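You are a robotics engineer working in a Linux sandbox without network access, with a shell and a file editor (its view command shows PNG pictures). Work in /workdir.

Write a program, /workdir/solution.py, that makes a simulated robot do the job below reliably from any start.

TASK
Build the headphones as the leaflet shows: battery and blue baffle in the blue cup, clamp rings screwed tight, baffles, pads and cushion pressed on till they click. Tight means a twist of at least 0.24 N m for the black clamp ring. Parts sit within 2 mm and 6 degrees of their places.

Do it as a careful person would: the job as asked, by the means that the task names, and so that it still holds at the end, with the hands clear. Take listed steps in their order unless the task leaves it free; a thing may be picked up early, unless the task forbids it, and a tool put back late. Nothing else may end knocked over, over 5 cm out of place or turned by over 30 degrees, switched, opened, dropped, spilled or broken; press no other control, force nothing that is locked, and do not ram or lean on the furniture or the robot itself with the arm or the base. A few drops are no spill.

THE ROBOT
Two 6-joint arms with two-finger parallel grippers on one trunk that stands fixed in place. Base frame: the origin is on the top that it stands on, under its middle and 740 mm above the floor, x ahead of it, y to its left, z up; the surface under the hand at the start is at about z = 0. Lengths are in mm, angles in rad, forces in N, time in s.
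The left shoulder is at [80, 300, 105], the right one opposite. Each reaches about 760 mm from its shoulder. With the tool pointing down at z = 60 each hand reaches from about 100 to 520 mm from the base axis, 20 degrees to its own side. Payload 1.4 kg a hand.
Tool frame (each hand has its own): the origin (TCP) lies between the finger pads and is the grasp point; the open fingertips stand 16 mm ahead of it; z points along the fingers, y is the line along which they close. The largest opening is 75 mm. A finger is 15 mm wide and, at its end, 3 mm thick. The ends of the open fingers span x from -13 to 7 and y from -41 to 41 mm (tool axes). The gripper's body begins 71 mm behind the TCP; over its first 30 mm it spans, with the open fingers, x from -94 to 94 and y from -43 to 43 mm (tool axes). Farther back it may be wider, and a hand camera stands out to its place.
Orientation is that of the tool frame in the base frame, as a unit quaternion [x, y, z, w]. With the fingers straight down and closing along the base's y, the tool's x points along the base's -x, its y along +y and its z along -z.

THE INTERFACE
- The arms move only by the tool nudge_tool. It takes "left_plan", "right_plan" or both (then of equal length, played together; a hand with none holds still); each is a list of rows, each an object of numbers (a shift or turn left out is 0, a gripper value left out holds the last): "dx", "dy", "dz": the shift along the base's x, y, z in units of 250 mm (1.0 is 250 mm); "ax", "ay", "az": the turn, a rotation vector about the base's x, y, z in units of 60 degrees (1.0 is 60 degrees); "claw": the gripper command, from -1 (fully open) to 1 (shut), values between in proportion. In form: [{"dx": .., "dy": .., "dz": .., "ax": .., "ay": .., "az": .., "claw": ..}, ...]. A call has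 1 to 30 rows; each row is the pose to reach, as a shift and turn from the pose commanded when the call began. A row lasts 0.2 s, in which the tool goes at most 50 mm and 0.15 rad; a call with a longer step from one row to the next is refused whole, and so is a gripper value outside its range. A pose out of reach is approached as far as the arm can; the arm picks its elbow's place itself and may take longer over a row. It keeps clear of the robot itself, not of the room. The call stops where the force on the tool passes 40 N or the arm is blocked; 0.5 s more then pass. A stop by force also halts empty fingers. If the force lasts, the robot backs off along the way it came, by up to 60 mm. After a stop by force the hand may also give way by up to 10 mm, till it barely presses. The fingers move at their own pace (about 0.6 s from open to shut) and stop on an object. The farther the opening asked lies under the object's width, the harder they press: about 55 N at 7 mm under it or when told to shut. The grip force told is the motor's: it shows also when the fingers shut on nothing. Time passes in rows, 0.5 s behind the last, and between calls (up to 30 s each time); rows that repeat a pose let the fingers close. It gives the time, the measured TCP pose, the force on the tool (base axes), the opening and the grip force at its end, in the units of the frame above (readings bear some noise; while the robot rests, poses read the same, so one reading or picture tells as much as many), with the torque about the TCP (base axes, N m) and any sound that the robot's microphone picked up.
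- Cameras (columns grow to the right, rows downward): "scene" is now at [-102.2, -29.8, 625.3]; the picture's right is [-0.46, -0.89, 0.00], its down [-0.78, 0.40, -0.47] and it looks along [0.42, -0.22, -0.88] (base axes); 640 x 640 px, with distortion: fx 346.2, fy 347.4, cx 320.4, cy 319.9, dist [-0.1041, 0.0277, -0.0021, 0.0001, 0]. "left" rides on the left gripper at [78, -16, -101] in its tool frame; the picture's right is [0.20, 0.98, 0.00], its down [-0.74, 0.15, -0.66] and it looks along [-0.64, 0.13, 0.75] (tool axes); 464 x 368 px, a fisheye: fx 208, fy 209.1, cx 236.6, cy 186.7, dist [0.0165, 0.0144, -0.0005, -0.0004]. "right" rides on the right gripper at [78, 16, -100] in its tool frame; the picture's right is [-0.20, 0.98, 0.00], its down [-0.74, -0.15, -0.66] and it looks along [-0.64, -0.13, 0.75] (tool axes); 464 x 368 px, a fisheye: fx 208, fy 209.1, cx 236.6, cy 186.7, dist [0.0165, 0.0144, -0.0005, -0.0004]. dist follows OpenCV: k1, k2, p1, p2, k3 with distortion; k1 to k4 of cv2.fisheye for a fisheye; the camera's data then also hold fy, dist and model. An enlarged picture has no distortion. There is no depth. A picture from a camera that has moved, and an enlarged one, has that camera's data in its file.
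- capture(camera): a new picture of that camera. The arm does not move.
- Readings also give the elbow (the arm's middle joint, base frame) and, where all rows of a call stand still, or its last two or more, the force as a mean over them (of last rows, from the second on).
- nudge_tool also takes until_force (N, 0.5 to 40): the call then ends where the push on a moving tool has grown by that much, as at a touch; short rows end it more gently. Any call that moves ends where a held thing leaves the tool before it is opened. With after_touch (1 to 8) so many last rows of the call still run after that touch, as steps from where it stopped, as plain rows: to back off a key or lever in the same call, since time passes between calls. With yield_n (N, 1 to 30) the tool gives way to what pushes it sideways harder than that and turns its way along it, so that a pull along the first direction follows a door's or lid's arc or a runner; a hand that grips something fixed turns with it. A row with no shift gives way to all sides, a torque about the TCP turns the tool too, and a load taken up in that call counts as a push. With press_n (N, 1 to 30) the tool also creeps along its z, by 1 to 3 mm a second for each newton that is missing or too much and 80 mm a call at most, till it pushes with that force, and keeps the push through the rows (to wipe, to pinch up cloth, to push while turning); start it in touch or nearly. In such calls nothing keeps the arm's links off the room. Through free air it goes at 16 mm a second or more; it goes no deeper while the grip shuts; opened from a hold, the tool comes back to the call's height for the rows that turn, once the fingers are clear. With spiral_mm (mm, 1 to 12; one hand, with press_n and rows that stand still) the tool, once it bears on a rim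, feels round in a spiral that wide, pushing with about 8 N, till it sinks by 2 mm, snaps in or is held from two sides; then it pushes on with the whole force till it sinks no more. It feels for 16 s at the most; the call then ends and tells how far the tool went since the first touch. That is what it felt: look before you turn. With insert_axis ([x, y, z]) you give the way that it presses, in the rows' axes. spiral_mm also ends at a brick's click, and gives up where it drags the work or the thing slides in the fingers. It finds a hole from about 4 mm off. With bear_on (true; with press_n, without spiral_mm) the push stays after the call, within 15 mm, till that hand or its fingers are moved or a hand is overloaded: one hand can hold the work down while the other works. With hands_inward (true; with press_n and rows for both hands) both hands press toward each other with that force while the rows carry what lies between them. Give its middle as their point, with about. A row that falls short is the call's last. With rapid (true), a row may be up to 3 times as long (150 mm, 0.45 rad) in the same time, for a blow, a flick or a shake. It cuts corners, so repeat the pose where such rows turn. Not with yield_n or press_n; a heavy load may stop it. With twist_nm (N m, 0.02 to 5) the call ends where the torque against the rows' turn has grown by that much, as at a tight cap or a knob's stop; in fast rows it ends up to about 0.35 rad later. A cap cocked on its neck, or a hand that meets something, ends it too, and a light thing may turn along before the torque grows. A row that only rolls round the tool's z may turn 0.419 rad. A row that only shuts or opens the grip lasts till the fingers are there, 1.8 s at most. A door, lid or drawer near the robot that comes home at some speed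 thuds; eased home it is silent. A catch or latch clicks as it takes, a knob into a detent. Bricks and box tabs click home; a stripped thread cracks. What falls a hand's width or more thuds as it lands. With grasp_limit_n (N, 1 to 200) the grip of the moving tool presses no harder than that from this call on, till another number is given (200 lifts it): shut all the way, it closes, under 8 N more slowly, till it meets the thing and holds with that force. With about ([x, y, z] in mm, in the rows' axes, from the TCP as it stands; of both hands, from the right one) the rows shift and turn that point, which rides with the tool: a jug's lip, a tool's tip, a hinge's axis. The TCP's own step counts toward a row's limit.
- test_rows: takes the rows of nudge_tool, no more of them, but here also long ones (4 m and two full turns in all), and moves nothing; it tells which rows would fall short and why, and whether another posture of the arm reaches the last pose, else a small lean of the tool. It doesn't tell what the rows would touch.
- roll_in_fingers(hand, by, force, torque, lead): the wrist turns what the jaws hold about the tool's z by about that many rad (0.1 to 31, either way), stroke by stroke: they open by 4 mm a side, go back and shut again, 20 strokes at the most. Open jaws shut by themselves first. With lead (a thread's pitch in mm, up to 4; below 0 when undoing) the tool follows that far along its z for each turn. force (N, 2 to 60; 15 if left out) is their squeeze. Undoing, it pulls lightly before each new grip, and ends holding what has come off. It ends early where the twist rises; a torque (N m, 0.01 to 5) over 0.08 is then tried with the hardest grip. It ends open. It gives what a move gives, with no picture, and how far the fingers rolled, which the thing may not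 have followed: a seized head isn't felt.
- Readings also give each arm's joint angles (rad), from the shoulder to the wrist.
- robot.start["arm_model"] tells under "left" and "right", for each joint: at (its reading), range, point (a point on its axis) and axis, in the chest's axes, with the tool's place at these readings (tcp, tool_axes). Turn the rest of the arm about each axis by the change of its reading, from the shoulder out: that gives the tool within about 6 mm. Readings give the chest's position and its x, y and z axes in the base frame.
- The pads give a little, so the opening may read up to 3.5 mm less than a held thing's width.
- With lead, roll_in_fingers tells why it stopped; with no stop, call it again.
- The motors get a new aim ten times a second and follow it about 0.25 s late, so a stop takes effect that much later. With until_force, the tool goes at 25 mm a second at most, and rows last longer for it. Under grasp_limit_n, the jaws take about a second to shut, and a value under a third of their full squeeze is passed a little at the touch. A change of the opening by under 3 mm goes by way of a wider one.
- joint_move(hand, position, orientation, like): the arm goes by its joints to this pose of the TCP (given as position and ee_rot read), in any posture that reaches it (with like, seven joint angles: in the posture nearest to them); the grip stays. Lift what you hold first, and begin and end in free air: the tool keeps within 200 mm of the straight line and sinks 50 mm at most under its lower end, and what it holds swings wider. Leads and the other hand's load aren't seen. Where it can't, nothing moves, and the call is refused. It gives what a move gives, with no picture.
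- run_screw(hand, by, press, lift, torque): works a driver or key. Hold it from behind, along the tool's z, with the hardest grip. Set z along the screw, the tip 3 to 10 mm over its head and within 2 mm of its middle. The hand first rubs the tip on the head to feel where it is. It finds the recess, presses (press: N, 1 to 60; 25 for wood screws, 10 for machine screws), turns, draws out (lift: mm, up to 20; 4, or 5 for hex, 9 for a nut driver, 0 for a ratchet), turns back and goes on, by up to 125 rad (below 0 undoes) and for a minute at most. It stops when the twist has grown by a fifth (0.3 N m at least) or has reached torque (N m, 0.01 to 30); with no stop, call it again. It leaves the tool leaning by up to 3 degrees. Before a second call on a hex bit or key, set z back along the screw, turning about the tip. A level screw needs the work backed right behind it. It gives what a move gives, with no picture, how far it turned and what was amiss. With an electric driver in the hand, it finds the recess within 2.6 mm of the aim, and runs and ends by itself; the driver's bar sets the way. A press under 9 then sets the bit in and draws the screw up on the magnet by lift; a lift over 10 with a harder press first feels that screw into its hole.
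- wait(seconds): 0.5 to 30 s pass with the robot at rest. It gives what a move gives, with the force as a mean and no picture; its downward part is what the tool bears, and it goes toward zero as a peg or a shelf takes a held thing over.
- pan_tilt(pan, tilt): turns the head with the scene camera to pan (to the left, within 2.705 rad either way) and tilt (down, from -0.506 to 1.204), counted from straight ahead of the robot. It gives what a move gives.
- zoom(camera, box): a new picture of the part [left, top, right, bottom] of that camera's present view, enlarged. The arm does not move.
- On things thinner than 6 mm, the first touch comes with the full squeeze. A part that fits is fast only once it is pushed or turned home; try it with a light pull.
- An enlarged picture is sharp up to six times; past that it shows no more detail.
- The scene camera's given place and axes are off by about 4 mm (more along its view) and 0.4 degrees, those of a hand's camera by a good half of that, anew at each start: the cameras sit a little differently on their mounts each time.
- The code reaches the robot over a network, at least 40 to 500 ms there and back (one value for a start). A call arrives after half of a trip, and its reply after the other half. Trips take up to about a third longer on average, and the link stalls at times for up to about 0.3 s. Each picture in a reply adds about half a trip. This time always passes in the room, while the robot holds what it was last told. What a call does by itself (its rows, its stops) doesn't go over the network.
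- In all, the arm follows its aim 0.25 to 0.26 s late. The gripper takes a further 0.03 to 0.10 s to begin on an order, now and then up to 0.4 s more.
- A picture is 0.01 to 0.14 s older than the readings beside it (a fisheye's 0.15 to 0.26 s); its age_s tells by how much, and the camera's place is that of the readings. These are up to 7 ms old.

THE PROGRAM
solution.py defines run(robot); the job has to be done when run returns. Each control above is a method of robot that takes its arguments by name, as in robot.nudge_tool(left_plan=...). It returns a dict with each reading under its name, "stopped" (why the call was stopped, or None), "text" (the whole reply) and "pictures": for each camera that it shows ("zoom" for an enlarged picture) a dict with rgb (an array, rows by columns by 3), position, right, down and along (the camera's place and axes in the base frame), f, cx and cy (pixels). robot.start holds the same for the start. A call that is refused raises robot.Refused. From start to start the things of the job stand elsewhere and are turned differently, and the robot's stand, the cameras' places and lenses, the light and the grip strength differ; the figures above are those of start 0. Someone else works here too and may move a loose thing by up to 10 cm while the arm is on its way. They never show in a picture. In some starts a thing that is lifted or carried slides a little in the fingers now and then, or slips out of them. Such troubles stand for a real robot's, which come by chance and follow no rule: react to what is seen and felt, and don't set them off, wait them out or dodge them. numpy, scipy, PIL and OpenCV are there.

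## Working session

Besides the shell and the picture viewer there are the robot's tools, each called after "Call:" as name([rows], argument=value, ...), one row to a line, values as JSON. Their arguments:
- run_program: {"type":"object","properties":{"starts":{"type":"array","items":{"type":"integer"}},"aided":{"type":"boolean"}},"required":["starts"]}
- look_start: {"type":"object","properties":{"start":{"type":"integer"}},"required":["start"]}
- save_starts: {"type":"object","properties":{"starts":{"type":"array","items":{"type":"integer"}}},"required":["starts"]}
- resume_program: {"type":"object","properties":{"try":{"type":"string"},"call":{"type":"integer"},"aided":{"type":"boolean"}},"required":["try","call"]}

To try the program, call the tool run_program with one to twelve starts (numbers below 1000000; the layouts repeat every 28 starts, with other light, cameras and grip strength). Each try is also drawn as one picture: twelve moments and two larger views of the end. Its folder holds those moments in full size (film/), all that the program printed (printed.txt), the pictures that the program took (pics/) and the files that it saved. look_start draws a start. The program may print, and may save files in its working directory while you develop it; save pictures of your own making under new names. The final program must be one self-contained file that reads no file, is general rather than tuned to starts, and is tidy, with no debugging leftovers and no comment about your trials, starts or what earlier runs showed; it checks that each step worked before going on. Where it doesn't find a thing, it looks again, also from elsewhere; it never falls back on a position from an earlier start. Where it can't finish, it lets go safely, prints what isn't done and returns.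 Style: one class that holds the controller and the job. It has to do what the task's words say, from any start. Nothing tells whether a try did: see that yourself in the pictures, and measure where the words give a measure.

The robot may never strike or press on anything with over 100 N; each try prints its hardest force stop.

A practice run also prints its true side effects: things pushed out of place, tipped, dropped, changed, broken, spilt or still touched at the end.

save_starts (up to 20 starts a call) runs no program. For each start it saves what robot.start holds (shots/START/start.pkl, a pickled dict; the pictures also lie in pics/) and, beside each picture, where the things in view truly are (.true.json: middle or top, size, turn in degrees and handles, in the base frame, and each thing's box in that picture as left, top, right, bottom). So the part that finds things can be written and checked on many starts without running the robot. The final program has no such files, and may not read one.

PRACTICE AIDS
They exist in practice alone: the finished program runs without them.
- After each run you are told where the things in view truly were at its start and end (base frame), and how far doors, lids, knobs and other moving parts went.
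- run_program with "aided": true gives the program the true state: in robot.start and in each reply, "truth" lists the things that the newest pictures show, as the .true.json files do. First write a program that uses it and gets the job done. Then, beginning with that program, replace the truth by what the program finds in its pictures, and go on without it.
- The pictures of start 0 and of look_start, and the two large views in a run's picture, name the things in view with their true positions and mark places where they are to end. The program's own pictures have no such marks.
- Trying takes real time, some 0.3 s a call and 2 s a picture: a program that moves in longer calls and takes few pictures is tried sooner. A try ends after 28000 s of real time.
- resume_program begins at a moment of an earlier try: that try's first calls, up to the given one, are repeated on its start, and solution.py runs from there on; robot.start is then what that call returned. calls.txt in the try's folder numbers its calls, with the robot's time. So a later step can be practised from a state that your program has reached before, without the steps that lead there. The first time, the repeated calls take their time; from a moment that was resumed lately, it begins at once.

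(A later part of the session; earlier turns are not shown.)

```bash
cd /workdir && cat src/10_math.py src/20_shape.py src/25_parts.py
```

```text
"""Builds the headphones of the leaflet with two arms, guided by the head camera and the hand cameras.

Every part is described by a few solids.  Fitting their outlines to a picture gives its pose.  The fixed cups
calibrate the arms, so all motion is planned in true poses.  Lengths are in mm, angles in rad.
"""
from types import SimpleNamespace as Record

import cv2
import numpy as np
from numpy import pi
from numpy.linalg import inv, norm
from scipy.spatial.transform import Rotation


# ---------------------------------------------------------------- poses

def pose(shift=(0, 0, 0), turn=(0, 0, 0)):
    """4x4 pose from a shift and a rotation vector."""
    T = np.eye(4)
    T[:3, :3] = cv2.Rodrigues(np.array(turn, float))[0]
    T[:3, 3] = shift
    return T


def axes_pose(origin, axes):
    """4x4 pose from an origin and three nearly orthogonal axes."""
    u, _, v = np.linalg.svd(np.array(axes, float).T)
    T = pose(origin)
    T[:3, :3] = u @ v
    return T


def twist(T):
    """Shift and rotation vector of poses, as six numbers each."""
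    sine = (T[..., [2, 0, 1], [1, 2, 0]] - T[..., [1, 2, 0], [2, 0, 1]]) / 2
    cosine = (T[..., 0, 0] + T[..., 1, 1] + T[..., 2, 2] - 1) / 2
    return np.concatenate([T[..., :3, 3], unit(sine) * np.arctan2(norm(sine, axis=-1), cosine)[..., None]], -1)


def change(old, new):
    """Shift and turn, in the base's axes, that take one pose to another."""
    step = twist(new @ inv(old))
    step[..., :3] = new[..., :3, 3] - old[..., :3, 3]
    return step


def moved(T, step):
    """The pose after such a shift and turn."""
    return pose(T[:3, 3] + step[:3], step[3:]) @ pose(-T[:3, 3]) @ T


def yaw(angle):
    return pose(turn=(0, 0, angle))


def tilt(T):
    """Angle of the z axes of poses from upright."""
    return np.arccos(np.clip(T[..., 2, 2], -1, 1))


def carry(T, points):
    """Points moved by a pose (or by each of several poses)."""
    return points @ np.swapaxes(T[..., :3, :3], -1, -2) + (T[:3, 3] if T.ndim == 2 else T[..., None, :3, 3])


def unit(v):
    return v / (norm(v, axis=-1, keepdims=True) + 1e-12)


def dot(a, b):
    return (a * b).sum(-1)


def wrap(angle):
    return (angle + pi) % (2 * pi) - pi


def spread(*sigmas):
    """Covariance of independent errors."""
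    return np.diag(np.square(np.array(sigmas, float)))


# ---------------------------------------------------------------- shapes

ALL, TOP, OUTER, INNER_TOP, OUTER_TOP = (0, 0, 0), (0, 0, 1), (1, 0, 0), (-1, 0, 1), (1, 0, 1)


def block(x, y, z, tint=(0, 0, 0), edges=ALL, rho=0.):
    """A solid box with its edges rounded by rho.  edges names the faces whose edges show (None: no edge does)."""
    return Record(round=False, at=(0, 0), box=np.array([x, y, z], float), tint=tint, rho=rho, edges=edges)


def hoop(r, z, tint=(0, 0, 0), edges=ALL, rho=0., span=pi, at=(0, 0)):
    """A solid ring (a disc if r is one number), or an arc of +-span of one, round the upright axis through at."""
    r = r if np.ndim(r) else (-r, r)
    return Record(round=True, at=at, box=np.array([r, (-span, span), z], float), tint=tint, rho=rho, edges=edges)


def edge_samples(solid, edges, pitch):
    """Rows of (point, tangent, the two face normals, rounding) along those edges of a solid."""
    middle, half = solid.box.mean(1), np.diff(solid.box)[:, 0] / 2
    scale = np.array([1, solid.box[0, 1] if solid.round else 1, 1])
    closed = solid.round and half[1] >= pi
    core = np.maximum(half - solid.rho / scale * [1, not closed, 1], 0)
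    for along in [1] if closed else range(3):
        a, b = [k for k in range(3) if k != along]
        count = int(np.ceil(2 * core[along] * scale[along] / pitch - .01))
        for sa, sb in (-1, -1), (-1, 1), (1, -1), (1, 1):
            corner = np.zeros(3)
            corner[[a, b]] = sa, sb
            if edges is None or corner @ edges < np.abs(edges).sum():
                continue
            points = np.tile(middle + corner * core, (count, 1))
            points[:, along] += core[along] * ((2 * np.arange(count) + 1) / max(count, 1) - 1)
            for u, v, z in points:
                if solid.round and u <= 0:
                    continue
                c, s = (np.cos(v), np.sin(v)) if solid.round else (1, 0)
                frame = np.array([[c, s, 0], [-s, c, 0], [0, 0, 1]])
                point = [solid.at[0] + u * c, solid.at[1] + u * s, z] if solid.round else [u, v, z]
                yield np.r_[point, frame[along], sa * frame[a], sb * frame[b], solid.rho]


def bounds(solid):
    """x, y, radius and top of an upright cylinder round a solid."""
    if solid.round:
        return *solid.at, solid.box[0, 1], solid.box[2, 1]
    return *solid.box.mean(1)[:2], norm(np.diff(solid.box)[:2]) / 2, solid.box[2, 1]


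def shape(*solids):
    edges = np.array([row for solid in solids for row in edge_samples(solid, solid.edges, 3)]).reshape(-1, 13)
    cylinders = np.array([bounds(solid) for solid in solids])
    return Record(solids=solids, edges=edges, tints=np.array([solid.tint for solid in solids], float),
                  cylinders=cylinders, reach=(norm(cylinders[:, :2], axis=1) + cylinders[:, 2]).max())


def skin(model):
    """Points all over the edges of a shape."""
    rows = np.array([row for solid in model.solids for row in edge_samples(solid, ALL, 5)])
    return np.unique(np.vstack([rows[:, :3] + rows[:, 12:] * face for face in (rows[:, 6:9], rows[:, 9:12])]), axis=0)


def raised(model, height, with_edges):
    """The solids of a shape, set higher."""
    return [Record(**{**vars(solid), 'box': solid.box + [[0], [0], [height]],
                      'edges': solid.edges if with_edges else None}) for solid in model.solids]


def distances(model, points):
    """Signed distance of the points from each solid of a shape (first axis: the solids)."""
    px, py, z = np.moveaxis(points, -1, 0).astype(np.float32)
    out = []
    for solid in model.solids:
        x, y = px - solid.at[0], py - solid.at[1]
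        r = np.sqrt(x * x + y * y)
        (mu, mv, mz), (hu, hv, hz) = solid.box.mean(1).tolist(), (np.diff(solid.box)[:, 0] / 2).tolist()
        gaps = [abs((r if solid.round else x) - mu) - hu, abs(z - mz) - hz]
        if not solid.round:
            gaps.append(abs(y - mv) - hv)
        elif hv < pi:
            gaps.append((abs(np.arctan2(y, x)) - hv) * r)
        gaps = np.array(gaps) + np.float32(solid.rho)
        out.append(np.sqrt((np.maximum(gaps, 0) ** 2).sum(0)) + np.minimum(gaps.max(0), 0) - solid.rho)
    return np.array(out)


# ---------------------------------------------------------------- the kit, the board and the hand

BROWN, GOLD, GREEN, ORANGE = (1, 0, -1), (.5, .5, -1), (-1, 1, 0), (1, .3, -1.3)
WHITE, BLACK, GREY = (.6, .6, .6), (-.6, -.6, -.6), (0, 0, 0)
TINT = {'blue': (-1, 0, 1), 'red': (1, -.5, -.5)}

# The places where parts go, from the middle of the headphone frame on top of the board.
PLACES = {'blue': pose((-70, 66, 0)), 'red': pose((-70, -66, 0)), 'band': pose((115.2, 0, 0))}
BOARD_TOP = 12


def cup_shape(tint):
    return shape(hoop((37, 39.9), (21.6, 22.2), tint, TOP), hoop((37.1, 44), (3, 21.5), BLACK, None),
                 hoop((40, 41.9), (21, 30), BLACK, None), hoop((41.2, 41.9), (21, 31), BLACK, OUTER_TOP),
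                 hoop((41.9, 43), (25, 31), WHITE, None), hoop((42, 46.05), (17, 25.6), WHITE, OUTER_TOP),
                 hoop((45, 46.1), (20, 23.6), tint, (1, 0, -1)), hoop(38, (0, 3.1), BLACK, None))


def baffle_shape(tint):
    return shape(hoop((19, 40), (1.3, 3.2), tint, OUTER), hoop((20.45, 23.5), (2, 10.1), tint, TOP),
                 hoop((17.95, 21), (.1, 8), tint, (-1, 0, 0)))


BARE = {'blue': cup_shape(TINT['blue']), 'red': cup_shape(TINT['red']),
        'band': shape(hoop((78.3, 82.1), (0, 27.8), WHITE, TOP, span=1.2, at=(-80.3, 0)))}
POCKET = shape(*[block((x - .9, x + .9), (-20.3, 20.3), (3, 5.5), edges=None) for x in (-14.4, 14.4)],
               *[block((-15.3, 15.3), (y - .9, y + .9), (3, 5.5), edges=None) for y in (-19.4, 19.4)],
               *[hoop(2, (3, 18), edges=None, at=(x, y)) for x in (-18, 18) for y in (-18, 18)])
GROUND = shape(block((-183, 167), (-400, 400), (-12, 0), edges=None),
               *[hoop(22.5, (-12, 4), edges=None, at=(-50, y)) for y in (-288, 288)])
FIXTURES = shape(*[hoop((46, 60), (0, 22), edges=None, at=(-70, y)) for y in (-66, 66)],
                 *[block((-24, 62), (y - 12, y + 12), (0, 28), edges=None) for y in (-72, 72)],
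                 *[hoop(24, (0, 8), edges=None, at=(-130, y)) for y in (-280, 280)])
ROOM = shape(block((-900, 900), (-900, -600), (-12, 900), edges=None),
             block((-20, 900), (645, 900), (-12, 900), edges=None))
LEAFLET, LEAFLET_AT = shape(block((0, 99), (-212, 220), (0, 300), edges=None)), pose((173, 0, -12), (0, .47, 0))


def kind(model, tint, seat, entry, grips, symmetry=24, seat_yaw=0., clicks=False, leans=(0,)):
    """seat: the height of its place over the board; entry: how far above that it meets the rim it has to pass;
    grips: (pose of the point between the fingertips, whose y they close along; width gripped);
    symmetry: in how many turns it is the same; leans: the angles about its y at which it lies still."""
    points = skin(model)
    low, high = points.min(0), points.max(0)
    return Record(model=model, tint=tint, seat=pose((0, 0, seat), (0, 0, seat_yaw)), entry=entry, grips=grips,
                  symmetry=symmetry, clicks=clicks, leans=leans, skin=points, middle=(low + high) / 2,
                  radius=(high - low)[:2].max() / 2, height=high[2])


def symmetries(kind):
    return np.array([yaw(2 * pi * k / kind.symmetry) for k in range(kind.symmetry)])


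def across(widths, height):
    """Grips through the middle of a part: along its y, then each a quarter turn on."""
    return [(pose((0, 0, height)) @ yaw(k * pi / 2), width) for k, width in enumerate(widths)]


def along_arc(radius, height, turns, width):
    """Grips at three points of the cushion's arc."""
    return [(pose((-80.3, 0, height)) @ yaw(angle) @ pose((radius, 0, 0)) @ turn, width)
            for angle in (0, -.3, .3) for turn in turns]


ARC = dict(span=.584, at=(-80.3, 0))
KINDS = {
    'battery': kind(shape(block((-18, 18), (-13, 13), (0, 9), rho=1.3),
                          block((-18.02, -12.4), (-13.02, 13.02), (0, 9.02), ORANGE, None, 1.3),
                          block((-17, -12.4), (-12, 12), (8.5, 9.03), ORANGE, OUTER_TOP)),
                    WHITE, 3.1, 2.4, across((26, 36, 26, 36), 4), 1, -pi / 2),
    'module': kind(shape(block((-18, 18), (-13.05, 13.05), (0, 2.4), GREEN, rho=1.1),
                         block((-12, 12), (-12, 12), (1.4, 9.2), GOLD, rho=1.1)),
                   GOLD, 3.1, 2.4, across((24, 24), 4.2), 2, -pi / 2),
    'felt': kind(shape(hoop(22, (0, 7.8), GOLD, rho=1.1)), GOLD, 12.1, 6, across([44], 2)),
    'blue baffle': kind(baffle_shape(TINT['blue']), TINT['blue'], 22.2, 9, across([47], 4.8), clicks=True),
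    'red baffle': kind(baffle_shape(TINT['red']), TINT['red'], 22.2, 9, across([47], 4.8), clicks=True),
    'driver': kind(shape(hoop((18.05, 19.35), (6, 16.2), BLACK, OUTER, .65), hoop(17.95, (9, 15), GOLD, TOP),
                         hoop((18, 19), (10, 16.2), BLACK, INNER_TOP), hoop(18.5, (6.2, 9), BLACK, None),
                         hoop(15, (0, 6.2), GOLD, None)), GOLD, 23.6, 3, across([40], 11)),
    'grille': kind(shape(hoop(22.1, (0, 5.3))), WHITE, 34.9, 5, across([45], 0)),
    'ring': kind(shape(hoop((24, 26.8), (0, 14.2), BLACK, (1, 0, -1)), hoop((17.5, 26.2), (14, 15.1), BLACK, TOP)),
                 BLACK, 27.1, 13, across([54], 5)),
    'pad': kind(shape(hoop((29.2, 47.15), (5.8, 29.7), BROWN, rho=7.6), hoop((38, 45.7), (7.7, 16), BROWN, None),
                      hoop((43.5, 45.8), (0, 7.7), edges=OUTER)),
                BROWN, 26, 7, [(pose((0, y, 18.5)), 19) for y in (38.2, -38.2)], clicks=True),
    'cushion': kind(shape(hoop((67.3, 77.8), (0, 30.2), BROWN, rho=2.1, **ARC),
                          hoop((83.9, 86.5), (7.8, 31), BROWN, rho=.9, **ARC),
                          hoop((76.8, 85.5), (28, 31), BROWN, TOP, .9, **ARC)),
                    BROWN, 0, 20, along_arc(76.9, 19, (yaw(pi / 2), yaw(-pi / 2)), 20)
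                    + along_arc(72.5, 15.5, [pose(turn=(0, -pi / 2, 0)) @ yaw(k * pi / 2) for k in (1, -1)], 31),
                    1, clicks=True, leans=(0, .73, pi / 2)),
}

STEPS = [('battery', 'blue'), ('module', 'red'), ('felt', 'red'), ('felt', 'blue'), ('blue baffle', 'blue'),
         ('red baffle', 'red'), ('driver', 'red'), ('driver', 'blue'), ('grille', 'blue'), ('grille', 'red'),
         ('ring', 'red'), ('ring', 'blue'), ('pad', 'blue'), ('pad', 'red'), ('cushion', 'band')]

TIP = np.array([.5, 0, 16])                                 # the middle between the fingertips, in tool axes
PITCHES = 0, -.2, .2, -.4, .4, -.6, .6, -.8, .8              # how the tool may lean about the closing line
HOPELESS = 100
TIP_OUTLINE = np.array([(5.9, 6, -1.3), (5.95, 2.9, 15.7), (5.95, 0, 15.7), (-4.85, 0, 15.7), (-16.5, 0, 2.7)])


def claw(opening):
    return float(1 - np.clip(opening, 0, 75) / 37.5)


def grip_pose(grip, pitch):
    """Pose of the tool at a grip, leaning by pitch about the closing line, its lowest corner at the grip's height."""
    return grip @ pose((0, 0, 5.5 * abs(np.sin(pitch))), (0, pi - pitch, 0)) @ pose(-TIP)


def backed_off(T, distance):
    """Tool poses moved up, square to the closing line."""
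    T = T.copy()
    T[..., :3, 3] += distance * unit([0, 0, 1] - T[..., :3, 1] * T[..., 2:3, 1])
    return T


def finger_section(h):
    """A finger's range in x, and its thickness, h above its tip."""
    return -5 - .88 * h, 6 + .12 * h, np.maximum(3 + .18 * h, .5 * h - 2.5)


def hand_distance(points, opening):
    """About the distance of points, given in tool axes, from the fingers and the gripper's body."""
    x, y, h = points[..., 0], abs(points[..., 1]) - opening / 2, TIP[2] - points[..., 2]
    back, front, thickness = finger_section(h)
    fingers = np.max([(back - x) * .75, x - front, -y, y - thickness, -h], 0)
    return np.minimum(fingers, np.maximum(75 - h, x - 15))


def hand_points(opening):
    """Points on the fingers, the gripper's body, the camera and the wrist, in tool axes."""
    points = []
    for h in 0, 3, 7, 12, 18, 26, 36, 50:
        back, front, thickness = finger_section(h)
        points += [(x, side * (opening / 2 + y), TIP[2] - h) for x in np.linspace(back, front, 3 + h // 8)
                   for y in (0, thickness) for side in (1, -1)]
    points += [(x, y, z) for x in (-94, -40, 15) for y in (-70, 0, 70) for z in (-60, -100)]
    points += [(x, y, z) for x in (62, 94) for y in (-32, 32) for z in (-82, -120)]
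    points += [(-44 + x, y, z) for x, y in ((42, 0), (-42, 0), (0, 42), (0, -42)) for z in (-150, -200, -260)]
    return np.array(points, float)


def tip_outline(opening):
    """Outline rows of both fingertips, in tool axes."""
    rows = []
    for side in 1, -1:
        corners = (TIP_OUTLINE + [0, opening / 2, 0]) * [1, side, 1]
        for a, b, count in zip(corners[:-1], corners[1:], (14, 3, 8, 12)):
            rows += [np.r_[p, unit(a - b) * side, unit(np.array(BLACK))] for p in np.linspace(a, b, count + 2)[1:-1]]
    return np.array(rows)
```

```bash
cd /workdir && cat src/30_vision.py src/40_kin.py src/50_arm.py
```

```text
# ---------------------------------------------------------------- vision

RAY = np.array([.4, .8, 1.3, 2, 3, 4.5, 6.5, 9, 12, 15, 18, 21, 25, 29, 34, 40, 48, 58, 70])
RAY = np.r_[-RAY[::-1], 0, RAY]


def camera_pose(lens):
    return axes_pose(lens['position'], [lens[axis] for axis in ('right', 'down', 'along')])


def project(view, points):
    """Pixels of world points in a view."""
    x, y, z = np.moveaxis(carry(inv(view.pose), points), -1, 0)
    lens = view.lens
    if lens.get('model') == 'fisheye':
        r = np.hypot(x, y) + 1e-9
        angle = np.arctan2(r, z)
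        gain = angle * np.polyval([*lens['dist'][::-1], 1], angle ** 2) / r
        x, y = x * gain, y * gain
    else:
        x, y = x / np.maximum(z, 1), y / np.maximum(z, 1)
    if lens.get('model') == 'radial':
        k1, k2, p1, p2, k3 = lens['dist']
        r2 = np.minimum(x * x + y * y, 2.5)
        gain = np.polyval([k3, k2, k1, 1], r2)
        x, y = x * gain + 2 * p1 * x * y + p2 * (r2 + 2 * x * x), y * gain + p1 * (r2 + 2 * y * y) + 2 * p2 * x * y
    return np.stack([lens['f'] * x + lens['cx'], lens.get('fy', lens['f']) * y + lens['cy']], -1)


def sample(image, pixels):
    flat = pixels.astype(np.float32).reshape(-1, pixels.shape[-2], 2)
    values = cv2.remap(image, flat[..., 0], flat[..., 1], cv2.INTER_LINEAR, borderMode=cv2.BORDER_REPLICATE)
    return values.reshape(pixels.shape[:-1] + image.shape[2:])


def in_frame(view, pixels, margin=3):
    return ((pixels > margin) & (pixels < np.array(view.rgb.shape[1::-1]) - 1 - margin)).all(-1)


def unblocked(view, points):
    """Which world points none of the view's blockers (signed distance functions) hides."""
    toward = unit(view.pose[:3, 3] - points)
    rays = points[:, None] + toward[:, None] * np.r_[1.5:60:2.5, 60:130:5][:, None]
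    free = np.ones(len(points), bool)
    for blocker in view.blockers:
        free &= blocker(rays).min(1) > .4
    return free


def outline(view, model, T, most=400):
    """The edges of a shape at pose T that show: rows of (point, tangent, colour step across the edge)."""
    edges = model.edges[np.linspace(0, len(model.edges) - 1, min(len(model.edges), 2 * most)).astype(int)]
    core, tangent, face1, face2, rho = np.split(edges, [3, 6, 9, 12], axis=1)
    sight = unit(core - carry(inv(T), view.pose[:3, 3]))
    side = unit(np.cross(tangent, sight))
    flip = np.where(dot(side, face1 + face2) < 0, -1, 1)[:, None]
    side, tangent = side * flip, tangent * flip
    keep = (rho[:, 0] == 0) | (np.minimum(dot(side, face1), dot(side, face2)) > -.02)
    point, tangent, side, sight = (core + rho * side)[keep], tangent[keep], side[keep], sight[keep]
    rays = (point[:, None] + side[:, None] * np.array([[-.5], [.06], [.5]]))[:, :, None]
    gaps = distances(model, rays + sight[:, None, None] * RAY[:, None])
    inside = gaps.min(0) < 0
    first, hit = inside.argmax(-1), inside.any(-1)
    tint = model.tints[np.take_along_axis(gaps.argmin(0), first[..., None], -1)[..., 0]] * hit[..., None]
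    rows = np.c_[point, tangent, unit(tint[:, 0] - tint[:, 2])][~hit[:, 1] | (RAY[first[:, 1]] > -.7)]
    world = carry(T, rows[:, :3])
    return rows[in_frame(view, project(view, world)) & unblocked(view, world)]


def edge_pixels(view, rows, T):
    """Pixels of outline rows, and the unit normals there that point away from the solid."""
    pixels = project(view, carry(T, rows[:, :3]))
    along = unit(project(view, carry(T, rows[:, :3] + .1 * rows[:, 3:6])) - pixels)
    return pixels, np.c_[along[:, 1], -along[:, 0]]


def contrast(step, expected):
    """How strongly a colour step agrees with the expected one (any step counts where none is expected)."""
    return np.where(expected.any(-1), dot(step, expected), norm(step, axis=-1) * .58)


def find_edges(view, rows, T, reach):
    """The best edge within reach pixels of each outline point: its pixel, its normal, and whether there is one."""
    pixels, normal = edge_pixels(view, rows, T)
    offsets = np.arange(-reach - 1.5, reach + 1.51, .5)
    colours = sample(view.rgb, pixels[:, None] + offsets[:, None] * normal[:, None])
    strength = contrast(colours[:, :-2] - colours[:, 2:], rows[:, None, 6:9])
    before, here, after = strength[:, :-2], strength[:, 1:-1], strength[:, 2:]
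    offsets = offsets[2:-2]
    peaks = np.maximum(here, 0) * ((here >= before) & (here >= after))
    best = np.arange(len(rows)), (np.sqrt(peaks) * np.exp(-(offsets / reach) ** 2 / 2)).argmax(1)
    bend = np.minimum(before[best] - 2 * here[best] + after[best], -1e-6)
    offset = offsets[best[1]] + .5 * np.clip(.5 * (before[best] - after[best]) / bend, -1, 1)
    return pixels + offset[:, None] * normal, normal, peaks[best] > 1.5


def fit(view, model, start, prior, reaches=(8, 5, 3, 2, 1.5), mean=None, most=400):
    """Refines the pose of a shape on the edges of a view.  prior is the covariance of its twist about mean."""
    mean = start if mean is None else mean
    x, weight = twist(inv(mean) @ start), inv(prior)
    nudges = np.diag([.01] * 3 + [1e-4] * 3)
    for turn, reach in enumerate(reaches):
        T = mean @ pose(x[:3], x[3:])
        if turn % 2 == 0:
            rows = model(view, T) if callable(model) else outline(view, model, T, most)
        if len(rows) < 12:
            return Record(pose=start, score=0., count=0, info=np.zeros((6, 6)))
        found, normal, ok = find_edges(view, rows, T, reach)
        trials = np.array([carry(mean @ pose(y[:3], y[3:]), rows[ok, :3]) for y in [x, *(x + nudges)]])
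        misses = dot(project(view, trials) - found[ok], normal[ok])
        miss, slope = misses[0], (misses[1:] - misses[0]).T / np.diag(nudges)
        for width in reach, reach / 2, reach / 4, reach / 4:
            trust = 1 / (1 + (miss / max(width, .4)) ** 2) / max(width, 1) ** 2
            info = slope.T @ (slope * trust[:, None])
            step = -np.linalg.solve(info + weight, slope.T @ (trust * miss) + weight @ x)
            x, miss = x + step, miss + slope @ step
    count = (abs(miss) < .8).sum()
    return Record(pose=mean @ pose(x[:3], x[3:]), score=count / len(rows), count=count, info=info)


def slide(view, model, T, reach):
    """The pose, shifted across the line of sight by up to reach pixels, at which the outline meets most edges."""
    rows = model(view, T) if callable(model) else outline(view, model, T, 110)
    if len(rows) < 12:
        return T
    stride = max(1, round(reach / 25))
    soft = cv2.GaussianBlur(view.rgb, (0, 0), max(1.2, stride))
    pixels, normal = edge_pixels(view, rows, T)
    steps = np.arange(-reach, reach + .1, stride)
    shifts = np.stack(np.meshgrid(steps, steps), -1).reshape(-1, 1, 2)
    step = sample(soft, pixels + shifts - stride * normal) - sample(soft, pixels + shifts + stride * normal)
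    shift = shifts[np.clip(contrast(step, rows[:, 6:9]), -8, 8).sum(1).argmax(), 0]
    middle = carry(T, rows[:, :3].mean(0))
    sight = unit(middle - view.pose[:3, 3])
    across = view.pose[:3, :2].T - np.outer(view.pose[:3, :2].T @ sight, sight)
    slope = (project(view, middle + across) - project(view, middle)).T
    return pose(np.linalg.solve(slope, shift) @ across) @ T


# ---------------------------------------------------------------- kinematics

JOINTS = [0, 1, 3, 4, 5, 6]                                 # the real ones among the seven angles read
SLACK = np.array([5, 12, 12, 6, 6, 6]) * 1e-3               # how far friction keeps each joint behind its command
STIFFNESS = np.array([90, 90, 90, 10, 10, 10]) * 1e3        # of the joints, in N mm a rad
LEVER = np.array([1, 1, 1, 150, 150, 150])                  # weighs turns against shifts


def make_chain(model, chest):
    points, axes = np.array(model['point'])[JOINTS] + chest, unit(np.array(model['axis'], float)[JOINTS])
    screws = np.zeros((6, 4, 4))
    screws[:, :3, :3] = np.cross(np.eye(3), axes[:, None])
    screws[:, :3, 3] = np.cross(points, axes)
    return Record(points=points, axes=axes, screws=screws, at=np.array(model['at'])[JOINTS], base=points[0, :2],
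                  limits=np.array(model['range'])[JOINTS], tool=axes_pose(model['tcp'] + chest, model['tool_axes']))


def link_poses(chain, q):
    angles = (np.asarray(q) - chain.at)[..., None, None]
    links = np.eye(4) + np.sin(angles) * chain.screws + (1 - np.cos(angles)) * (chain.screws @ chain.screws)
    for joint in range(1, 6):
        links[..., joint, :, :] = links[..., joint - 1, :, :] @ links[..., joint, :, :]
    return links, dot(links[..., :3, :3], chain.points[:, None]) + links[..., :3, 3]


def forward(chain, q, jacobian=False):
    """Tool poses at joint angles (one set or many)."""
    links, points = link_poses(chain, q)
    T = links[..., 5, :, :] @ chain.tool
    if not jacobian:
        return T
    axes = dot(links[..., :3, :3], chain.axes[:, None])
    return T, np.swapaxes(np.concatenate([np.cross(axes, T[..., None, :3, 3] - points), axes], -1), -1, -2)


def skeleton(chain, q):
    """Points along the middle of an arm's links."""
    points = link_poses(chain, q)[1]
    return np.concatenate([points[..., :-1, :] + share * np.diff(points, axis=-2) for share in np.arange(1, 7) / 6], -2)


def inverse(chain, T, q=None):
    """Joint angles for tool poses, and how far they stay inside their limits (below 0: out of reach)."""
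    rounds = 14 if q is None else 7
    if q is None:
        x, y = np.moveaxis(T[..., :2, 3] - 130 * T[..., :2, 2] - chain.base, -1, 0)
        q = np.zeros(x.shape + (6,)) + [0, .6, 1.2, 1, pi / 2, 0]
        q[..., 0] = np.arctan2(y, x) * np.sign(chain.axes[0, 2])
    for _ in range(rounds):
        here, slope = forward(chain, q, True)
        miss, slope = change(here, T) * LEVER, slope * LEVER[:, None]
        back = np.swapaxes(slope, -1, -2)
        step = np.linalg.solve(back @ slope + 10 * np.eye(6), back @ miss[..., None])[..., 0]
        q = q + step / np.maximum(1, abs(step).max(-1, keepdims=True) / .6)
    room = np.minimum(q - chain.limits[:, 0], chain.limits[:, 1] - q).min(-1)
    return q, np.where(norm(miss, axis=-1) < .5, room, -1)


# ---------------------------------------------------------------- the controller and the job

Setback = RuntimeError                                      # a step didn't work; it is tried anew from a fresh look

# An arm's error is: joint offsets (6), a shift of its base (3), and a local rest at the tool (6).
ARM_SIGMAS = [.015] * 3 + [.05] * 3 + [5, 5, 3] + [.7] * 3 + [.003] * 3


class HeadphoneBuilder:
    def __init__(self, robot):
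        self.robot = robot
        self.readings = robot.start
        self.error = np.zeros(33)           # of both arms, then the frame's shift and turn between its blocks
        self.doubt = np.zeros((33, 33))     # the covariance of these
        self.arms = [self.make_arm('left', 1, slice(0, 15)), self.make_arm('right', -1, slice(15, 30))]
        self.read(robot.start)
        self.board = None                   # where the frame's middle was first seen
        self.loose = []                     # the parts found that aren't built in yet
        self.built = {place: [] for place in PLACES}
        self.models = dict(BARE)            # the shape of each place with what it holds
        self.steps = list(STEPS)            # what is left to do
        self.clicked = False
        self.shunned = []                   # (arm, tool pose) that didn't work in this step

    def make_arm(self, name, side, span):
        start = self.robot.start
        chain = make_chain(start['arm_model'][name], np.array(start['chest position']))
        lens = start['pictures'][name]
        tie = np.eye(15)                    # the base shift makes up for most of what the offsets do to the tool
        tie[6:9, :6] = -forward(chain, chain.at, True)[1][:3]
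        self.doubt[span, span] = tie @ spread(*ARM_SIGMAS) @ tie.T
        return Record(name=name, side=side, span=span, chain=chain, lens=lens, aim=None, adrift=True, q=None,
                      mount=inv(self.read_pose(name)) @ camera_pose(lens), lead=np.zeros(6), opening=75.,
                      part=None, held=None, calibrated=False)

    # ------------------------------------------------------------ readings

    def read_pose(self, name):
        turn = Rotation.from_quat(self.readings[name + '_ee_rot']).as_rotvec()
        return pose(self.readings[name + '_position'], turn)

    def read(self, reply):
        """Takes in a reply.  The tool's position is told more finely than the joints, so it refines them."""
        self.readings = reply
        for arm in self.arms:
            q = np.array(reply[arm.name + '_joint angles'])[JOINTS]
            here, slope = forward(arm.chain, q, True)
            arm.q = q + np.linalg.pinv(slope[:3]) @ (reply[arm.name + '_position'] - here[:3, 3])
            arm.opening = reply[arm.name + '_grip_width']

    def call(self, control, **arguments):
        reply = getattr(self.robot, control)(**arguments)
        if 'left_position' in reply:
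            self.read(reply)
        heard = str(reply.get('heard'))
        if 'snap' in heard or 'pop' in heard:
            self.clicked = heard.rfind('snap') > heard.rfind('pop')
        return reply

    def tool(self, arm, q=None, error=None):
        """True pose of the tool at joint readings."""
        q, error = arm.q if q is None else q, (self.error if error is None else error)[arm.span]
        return pose(error[6:9]) @ forward(arm.chain, q + error[:6]) @ pose(error[9:12], error[12:])

    def joints(self, arm, T, near=None):
        """Joint readings at which the tool truly has the poses T, and the room left to the joints' limits."""
        error = self.error[arm.span]
        T = pose(-error[6:9]) @ T @ inv(pose(error[9:12], error[12:]))
        q, room = inverse(arm.chain, T, None if near is None else near + error[:6])
        q = q - error[:6]
        return q, np.minimum(room, np.minimum(q - arm.chain.limits[:, 0], arm.chain.limits[:, 1] - q).min(-1))

    def place_pose(self, place, error=None):
        x, y, angle = (self.error if error is None else error)[30:]
        return self.board @ pose((x, y, 0), (0, 0, angle)) @ PLACES[place]

    # ------------------------------------------------------------ motion

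    def rows(self, arm, poses):
        steps = change(arm.aim, poses) / ([250] * 3 + [pi / 3] * 3)
        return [dict(zip(('dx', 'dy', 'dz', 'ax', 'ay', 'az'), step.tolist())) for step in steps]

    def anchor(self, arm):
        """Makes the commanded pose known again, where the arm is; only in free air."""
        T = forward(arm.chain, arm.q)
        self.call('joint_move', hand=arm.name, position=T[:3, 3].tolist(),
                  orientation=Rotation.from_matrix(T[:3, :3]).as_quat().tolist())
        arm.aim, arm.adrift = T, False

    def command(self, arm, commands, opening=None, **options):
        """Plays joint commands, one to a row.  Tells whether a twist ended them; any other stop is a setback."""
        poses = []
        for T in forward(arm.chain, np.clip(commands, *(arm.chain.limits + [.004, -.004]).T)):
            last = poses[-1] if poses else arm.aim
            step = change(last, T)
            count = int(max(norm(step[:3]) / 48, norm(step[3:]) / .145)) + 1
            poses += [moved(last, step * (k + 1) / count) for k in range(count)]
        while poses:
            turned = norm(change(arm.aim, np.array(poses[:30]))[:, 3:], axis=1)
            count = int(np.cumprod(turned < 2.9).sum())
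            rows = self.rows(arm, np.array(poses[:count]))
            if opening is not None:
                rows[0]['claw'] = claw(opening)
            reply = self.call('nudge_tool', **{arm.name + '_plan': rows}, **options)
            arm.aim, poses = poses[count - 1], poses[count:]
            if reply['stopped'] or any('out of reach' in key for key in reply):
                arm.aim = forward(arm.chain, arm.q)
                if 'torque grew' in str(reply['stopped']):
                    return True
                arm.adrift = True
                raise Setback(f'the {arm.name} arm stopped short: {reply["stopped"] or "out of reach"}')
        return False

    def follow(self, arm, path, opening=None, push=0., **options):
        """Takes the joints along a path, each led by as much as friction holds it back and as much as it yields
        while the tool presses down with push N."""
        commands, last = [], arm.q
        for q, yielding in zip(path, forward(arm.chain, path, True)[1][:, 2] / STIFFNESS):
            arm.lead = np.clip(arm.lead + (q - last) / .0008, -1, 1)
            commands.append(q + arm.lead * SLACK * .7 - push * yielding)
            last = q
        return self.command(arm, np.array(commands), opening, **options)

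    def trace(self, arm, poses):
        """Joint path from here through tool poses."""
        path = [arm.q]
        for T in poses:
            path.append(self.joints(arm, T, path[-1])[0])
        return np.array(path[1:])

    def glide(self, arm, T, speed, opening=None):
        """Moves straight, at speed mm a row and slower at the end."""
        start = self.tool(arm)
        step = change(start, T)
        count = int(norm(step * LEVER) / speed * 1.5) + 1
        shares = np.sin(np.arange(1, count + 1) / count * pi / 2)
        self.follow(arm, self.trace(arm, [moved(start, step * share) for share in shares]), opening)

    def settle(self, arm, T, tolerance=1.):
        """Creeps on to a tool pose if the fingertips aren't within tolerance of their place."""
        for _ in range(2):
            if norm((carry(self.tool(arm), TIP) - carry(T, TIP)) * [1, 1, .6]) > tolerance:
                self.follow(arm, self.trace(arm, [T, T]))

    def relax(self, arm):
        """Stops pressing."""
        arm.lead = np.zeros(6)
        self.command(arm, np.array([arm.q] * 2))

    def wiggle(self, arm, T, top, bottom, radius):
        """Sinks from top to bottom mm over a tool pose while the soft wrist circles ever wider."""
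        path = self.trace(arm, [pose((0, 0, z)) @ T for z in np.linspace(top, bottom, 30)])
        levers = norm(forward(arm.chain, path[0], True)[1][:2, 3:5], axis=0)
        angles, radii = np.arange(29) * 2 * pi / 5, np.linspace(.5, radius, 29)[:, None]
        arm.lead = np.clip((path[-1] - path[0]) / .002, -1, 1) * [1, 1, 1, 0, 0, 1]
        path[:-1, 3:5] += np.c_[np.cos(angles), np.sin(angles)] * (radii / levers + SLACK[3:5] * .75)
        self.command(arm, path + arm.lead * SLACK * .7)

    def jaws(self, arm, opening, force=200):
        """Moves the fingers alone."""
        self.call('nudge_tool', **{arm.name + '_plan': [{'claw': claw(opening)}]}, grasp_limit_n=force)
```

```bash
cd /workdir && cat src/60_plan.py
```

```text
    # ------------------------------------------------------------ planning

    def obstacles(self, but=None):
        """Shapes and poses of everything that stands on the board or the table."""
        things = [(FIXTURES, self.board)] + [(self.models[place], self.place_pose(place)) for place in PLACES]
        things += [(POCKET, self.place_pose(place)) for place in TINT]
        return things + [(part.kind.model, part.pose) for part in self.loose if part is not but]

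    def clearance(self, points, but=None):
        """Least distances of sets of points from the table and the board, and from the things on them."""
        ground = np.minimum(points[..., 2], distances(GROUND, carry(inv(self.board), points))[0]).min(-1)
        gaps = np.full(points.shape[:-1], 20.)
        low = points[..., 2] < 100
        for model, T in self.obstacles(but):
            local = carry(inv(T), points[low])
            near = norm(local[:, :2], axis=1) < model.reach + 20
            gap = np.full(len(local), 20.)
            gap[near] = distances(model, local[near]).min(0)
            gaps[low] = np.minimum(gaps[low], gap)
        return ground, gaps.min(-1)

    def lack(self, points, but=None, margin=12):
        """How much higher points would have to be to pass over everything."""
        posts = [np.c_[carry(T, model.cylinders[:, [0, 1, 3]]), model.cylinders[:, 2]]
                 + [0, 0, model.reach * np.sin(tilt(T)), 0] for model, T in self.obstacles(but)]
        posts, points = np.vstack(posts), points[points[..., 2] < 110]
        over = norm(points[:, None, :2] - posts[:, :2], axis=-1) < posts[:, 3] + margin
        return np.max(np.maximum((over * posts[:, 2]).max(1), BOARD_TOP + 4) + margin - points[:, 2], initial=-99)

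    def leeway(self, arm, q):
        """Least distance of an arm at joint angles from the leaflet and the sides of the room."""
        hand, links = carry(self.tool(arm, q), hand_points(75)), skeleton(arm.chain, q)
        return np.min([distances(model, carry(inv(T), points)).min(0).min(-1) - girth
                       for model, T in ((ROOM, self.board), (LEAFLET, self.board @ LEAFLET_AT))
                       for points, girth in ((hand, 0), (links, 45))], 0)

    def strain(self, arm, poses, rise, opening, but=None, snug=False):
        """How awkward tool poses are to take, coming from rise mm higher.  From HOPELESS on, they won't do."""
        q, room = self.joints(arm, poses)
        room = np.minimum(room, self.joints(arm, pose((0, 0, rise)) @ poses, q)[1])
        cost = np.full(len(poses), np.inf)
        ok = room > .04
        if ok.any():
            poses, q, room = poses[ok], q[ok], room[ok]
            points = carry(poses, hand_points(opening))
            ground, gap = self.clearance(points, but)
            near = norm(points[..., :2] - arm.chain.base, axis=-1).min(-1)
            out = norm(poses[:, :2, 3] - arm.chain.base, axis=-1)
            hits = np.max([.5 - ground, (.2 if snug else 1.2) - gap, 45 - near, 12 - self.leeway(arm, q)], 0)
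            terms = [(6 - gap) / (4 if snug else 2), (130 - near) / 30, (.25 - room) / .15, (out - 380) / 80,
                     tilt(poses @ pose(turn=(pi, 0, 0))) / .4, abs(q[:, 5]) / 2.5]
            terms += [3 - norm(change(T, poses) * LEVER, axis=1) / 25 for other, T in self.shunned if other is arm]
            cost[ok] = np.square(np.maximum(terms, 0)).sum(0) + (hits > 0) * (HOPELESS + 10 * hits)
        return cost

    def options(self, kind, start, goal, but, arms=None):
        """Ways to pick a part up at start and set it down at goal, best first."""
        turns, found = symmetries(kind), []
        for arm in arms or self.arms:
            for grip, width in kind.grips:
                if max(tilt(start @ grip), tilt(goal @ grip)) > 1.1:
                    continue
                holds = np.array([turn @ grip_pose(grip, pitch) for pitch in PITCHES for turn in turns])
                picks = self.strain(arm, start @ holds, 35, width + 10, but).reshape(len(PITCHES), -1)
                if picks.min() < HOPELESS:
                    places = self.strain(arm, goal @ holds, kind.entry + 20, width + 3, but, True)
                    costs = (picks + places.reshape(len(PITCHES), -1).min(1, keepdims=True)).ravel()
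                    found += [Record(arm=arm, hold=hold, width=width, cost=cost, pose=start @ hold)
                              for hold, cost in zip(holds, costs) if cost < HOPELESS]
        return sorted(found, key=lambda option: option.cost)

    def rest(self, kind, T):
        """A pose raised or lowered until the part lies on the board or the table."""
        points = carry(T, kind.skin)
        over = distances(GROUND, carry(inv(self.board), points) * [1, 1, 0] - [0, 0, 6]) < 0
        ground = (over * (BOARD_TOP + GROUND.cylinders[:, 3:])).max(0)
        return pose((0, 0, (ground - points[:, 2]).max())) @ T

    def free_spots(self, part):
        """Points of the board with room for a part and the fingers round it, the nearest to the part first."""
        spots = carry(self.board, np.array([(x, y, 0) for x in range(-120, 120, 20) for y in range(-340, 341, 20)]))
        room = np.min([(norm(spots[:, None, :2] - carry(T, model.cylinders[:, [0, 1, 3]])[:, :2], axis=-1)
                        - model.cylinders[:, 2]).min(1) for model, T in self.obstacles(part)], 0)
        spots = spots[room > min(part.kind.radius + 22, np.sort(room)[-12])]
        return spots[norm(spots - part.pose[:3, 3], axis=1).argsort()]

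    def stopover(self, part, goal):
        """A pose on the board to which one grip can bring a part and from which another can take it to its goal.
        A part on its side is first brought to its next lean."""
        kind, found = part.kind, []
        lean = kind.leans[int(tilt(part.pose) > 1.15 and len(kind.leans) > 1)]
        spots = self.free_spots(part)
        spots = spots[np.linspace(0, len(spots) - 1, 14).astype(int)]
        for spot in spots:
            for angle in np.arange(8) * pi / 4 if kind.symmetry < 24 else [0]:
                T = self.rest(kind, pose(spot) @ yaw(angle) @ pose(turn=(0, lean, 0)) @ pose(-kind.middle))
                first = self.options(kind, part.pose, pose((0, 0, 1.5)) @ T, part)
                second = first and self.options(kind, T, goal, part)
                if second:
                    found.append((first[0].cost + second[0].cost + norm(spot - part.pose[:3, 3]) / 300, T))
        if not found:
            raise Setback(f'no way to bring the {part.name} to its place')
        return min(found, key=lambda entry: entry[0])[1]

    def route(self, arm, goal, pull):
        """Joint path up, across over everything and down to the joint angles goal.  Its middle is drawn toward the
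        arm's base by pull mm."""
        ends = np.array([arm.q, goal])
        body = hand_points(max(arm.opening, 40))
        if arm.part:
            body = np.vstack([body, carry(arm.held, arm.part.kind.skin[::len(arm.part.kind.skin) // 80])])
        tips = self.tool(arm, ends)
        tops, raised_tips = ends, tips.copy()
        for _ in range(2):
            between = self.tool(arm, np.linspace(*tops, 20))
            length = norm(change(between[:-1], between[1:]) * LEVER * [1, 1, 1, 2, 2, 2], axis=1).sum()
            shares = np.linspace(0, 1, int((length + abs(pull)) / 28) + 2)
            shares = (shares + (1 - np.cos(shares * pi)) / 2)[:, None] / 2
            across = tops[0] + shares * (tops[1] - tops[0])
            level = self.tool(arm, across)
            level[:, :2, 3] -= pull * np.sin(shares * pi) * unit(level[:, :2, 3] - arm.chain.base)
            level[:, 2, 3] = tips[:, 2, 3].min()
            height = level[0, 2, 3] + self.lack(carry(level, body), arm.part)
            raised_tips[:, 2, 3] = np.maximum(tips[:, 2, 3], height)
            level[:, 2, 3] = raised_tips[0, 2, 3] + shares[:, 0] * np.diff(raised_tips[:, 2, 3])
            across = np.clip(self.joints(arm, level, across)[0], *(arm.chain.limits + [.02, -.02]).T)
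            tops = across[[0, -1]]
        up, down = (np.linspace(a, b, 2 + int(rise / 20))[1:] for a, b, rise in
                    zip((arm.q, tops[1]), (tops[0], goal), (raised_tips - tips)[:, 2, 3]))
        return np.vstack([up, across[1:], down])

    def plan(self, arm, T, then=None):
        """A joint path to a tool pose (from which the pose then is in reach), or None if there is no clear one."""
        goal, room = self.joints(arm, T)
        last = [goal] if then is None else [goal, self.joints(arm, then, goal)[0]]
        for pull in (0, 80, -80, 160) if room > 0 else ():
            path = self.route(arm, goal, pull)
            leeway = self.leeway(arm, path)
            if leeway.min() < min(25, leeway[0] - 3, leeway[-1] - 3):
                continue
            probes = np.vstack([path[:-1:len(path) // 12 + 1], last])
            text = self.call('test_rows', **{arm.name + '_plan': self.rows(arm, forward(arm.chain, probes))})['text']
            if 'fall short' not in text:
                return path
            if 'no clear posture' in text:
                break
        self.shunned.append((arm, T if then is None else then))
        return None

    def travel(self, choices, opening=None):
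        """Goes over the first of some choices (of an arm and a pose for it) to which there is a way, as far above it
        as that choice's rise, and returns it."""
        failed = []
        for choice in choices:
            arm = choice.arm
            if any(arm is other.arm and norm(change(other.pose, choice.pose) * LEVER) < 48 for other in failed):
                continue
            self.make_way(arm)
            path = self.plan(arm, backed_off(choice.pose, choice.rise), choice.pose)
            if path is not None:
                self.follow(arm, path, opening)
                return choice
            failed.append(choice)
            if len(failed) > 20:
                break
        raise Setback('no way for the arm to get there')

    def ranked(self, arm, poses, costs, rise=0):
        return [Record(arm=arm, pose=poses[k], cost=costs[k], rise=rise) for k in costs.argsort() if costs[k] < np.inf]

    def park(self, arm):
        """Draws an arm back to its side, as far as the room allows."""
        out = np.clip(arm.side * self.board[1, 3] + 170, 0, 230)
        at = arm.chain.base + [np.sqrt(230 ** 2 - out ** 2), arm.side * out]
        T = pose((*at, 110), (0, 0, arm.side * np.arcsin(out / 230))) @ grip_pose(np.eye(4), 0)
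        if norm(change(self.tool(arm), T)[:3]) > 30:
            path = self.plan(arm, T)
            if path is None:
                raise Setback(f'no way back for the {arm.name} arm')
            self.follow(arm, path, None if arm.part else 75)

    def make_way(self, arm):
        for other in self.arms:
            if other is not arm:
                self.park(other)

    def hover(self, arms, point, distances=(65,), roll=0., goal=None):
        """Brings a hand to where its camera sees a point well, its wrist rolled by about roll.  Of several arms,
        one near the goal is preferred."""
        poses = np.array([pose(point) @ yaw(k * pi / 8) @ grip_pose(np.eye(4), pitch) @ pose((0, 0, -distance))
                          for distance in distances for pitch in (0, .2, -.25, -.5, -.75) for k in range(16)])
        choices = []
        for arm in arms:
            costs = self.strain(arm, pose((0, 0, -20)) @ poses, 20, 75) + norm(poses[:, :3, 3] - point, axis=1) / 40
            costs += np.square((self.joints(arm, poses)[0][:, 5] - roll) / (.4 if roll else 2))
            costs += 0 if goal is None else norm(goal[:2, 3] - arm.chain.base) / 120
            choices += self.ranked(arm, poses, np.where(costs < HOPELESS, costs, np.inf))
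        return self.travel(sorted(choices, key=lambda choice: choice.cost), 75).arm
```

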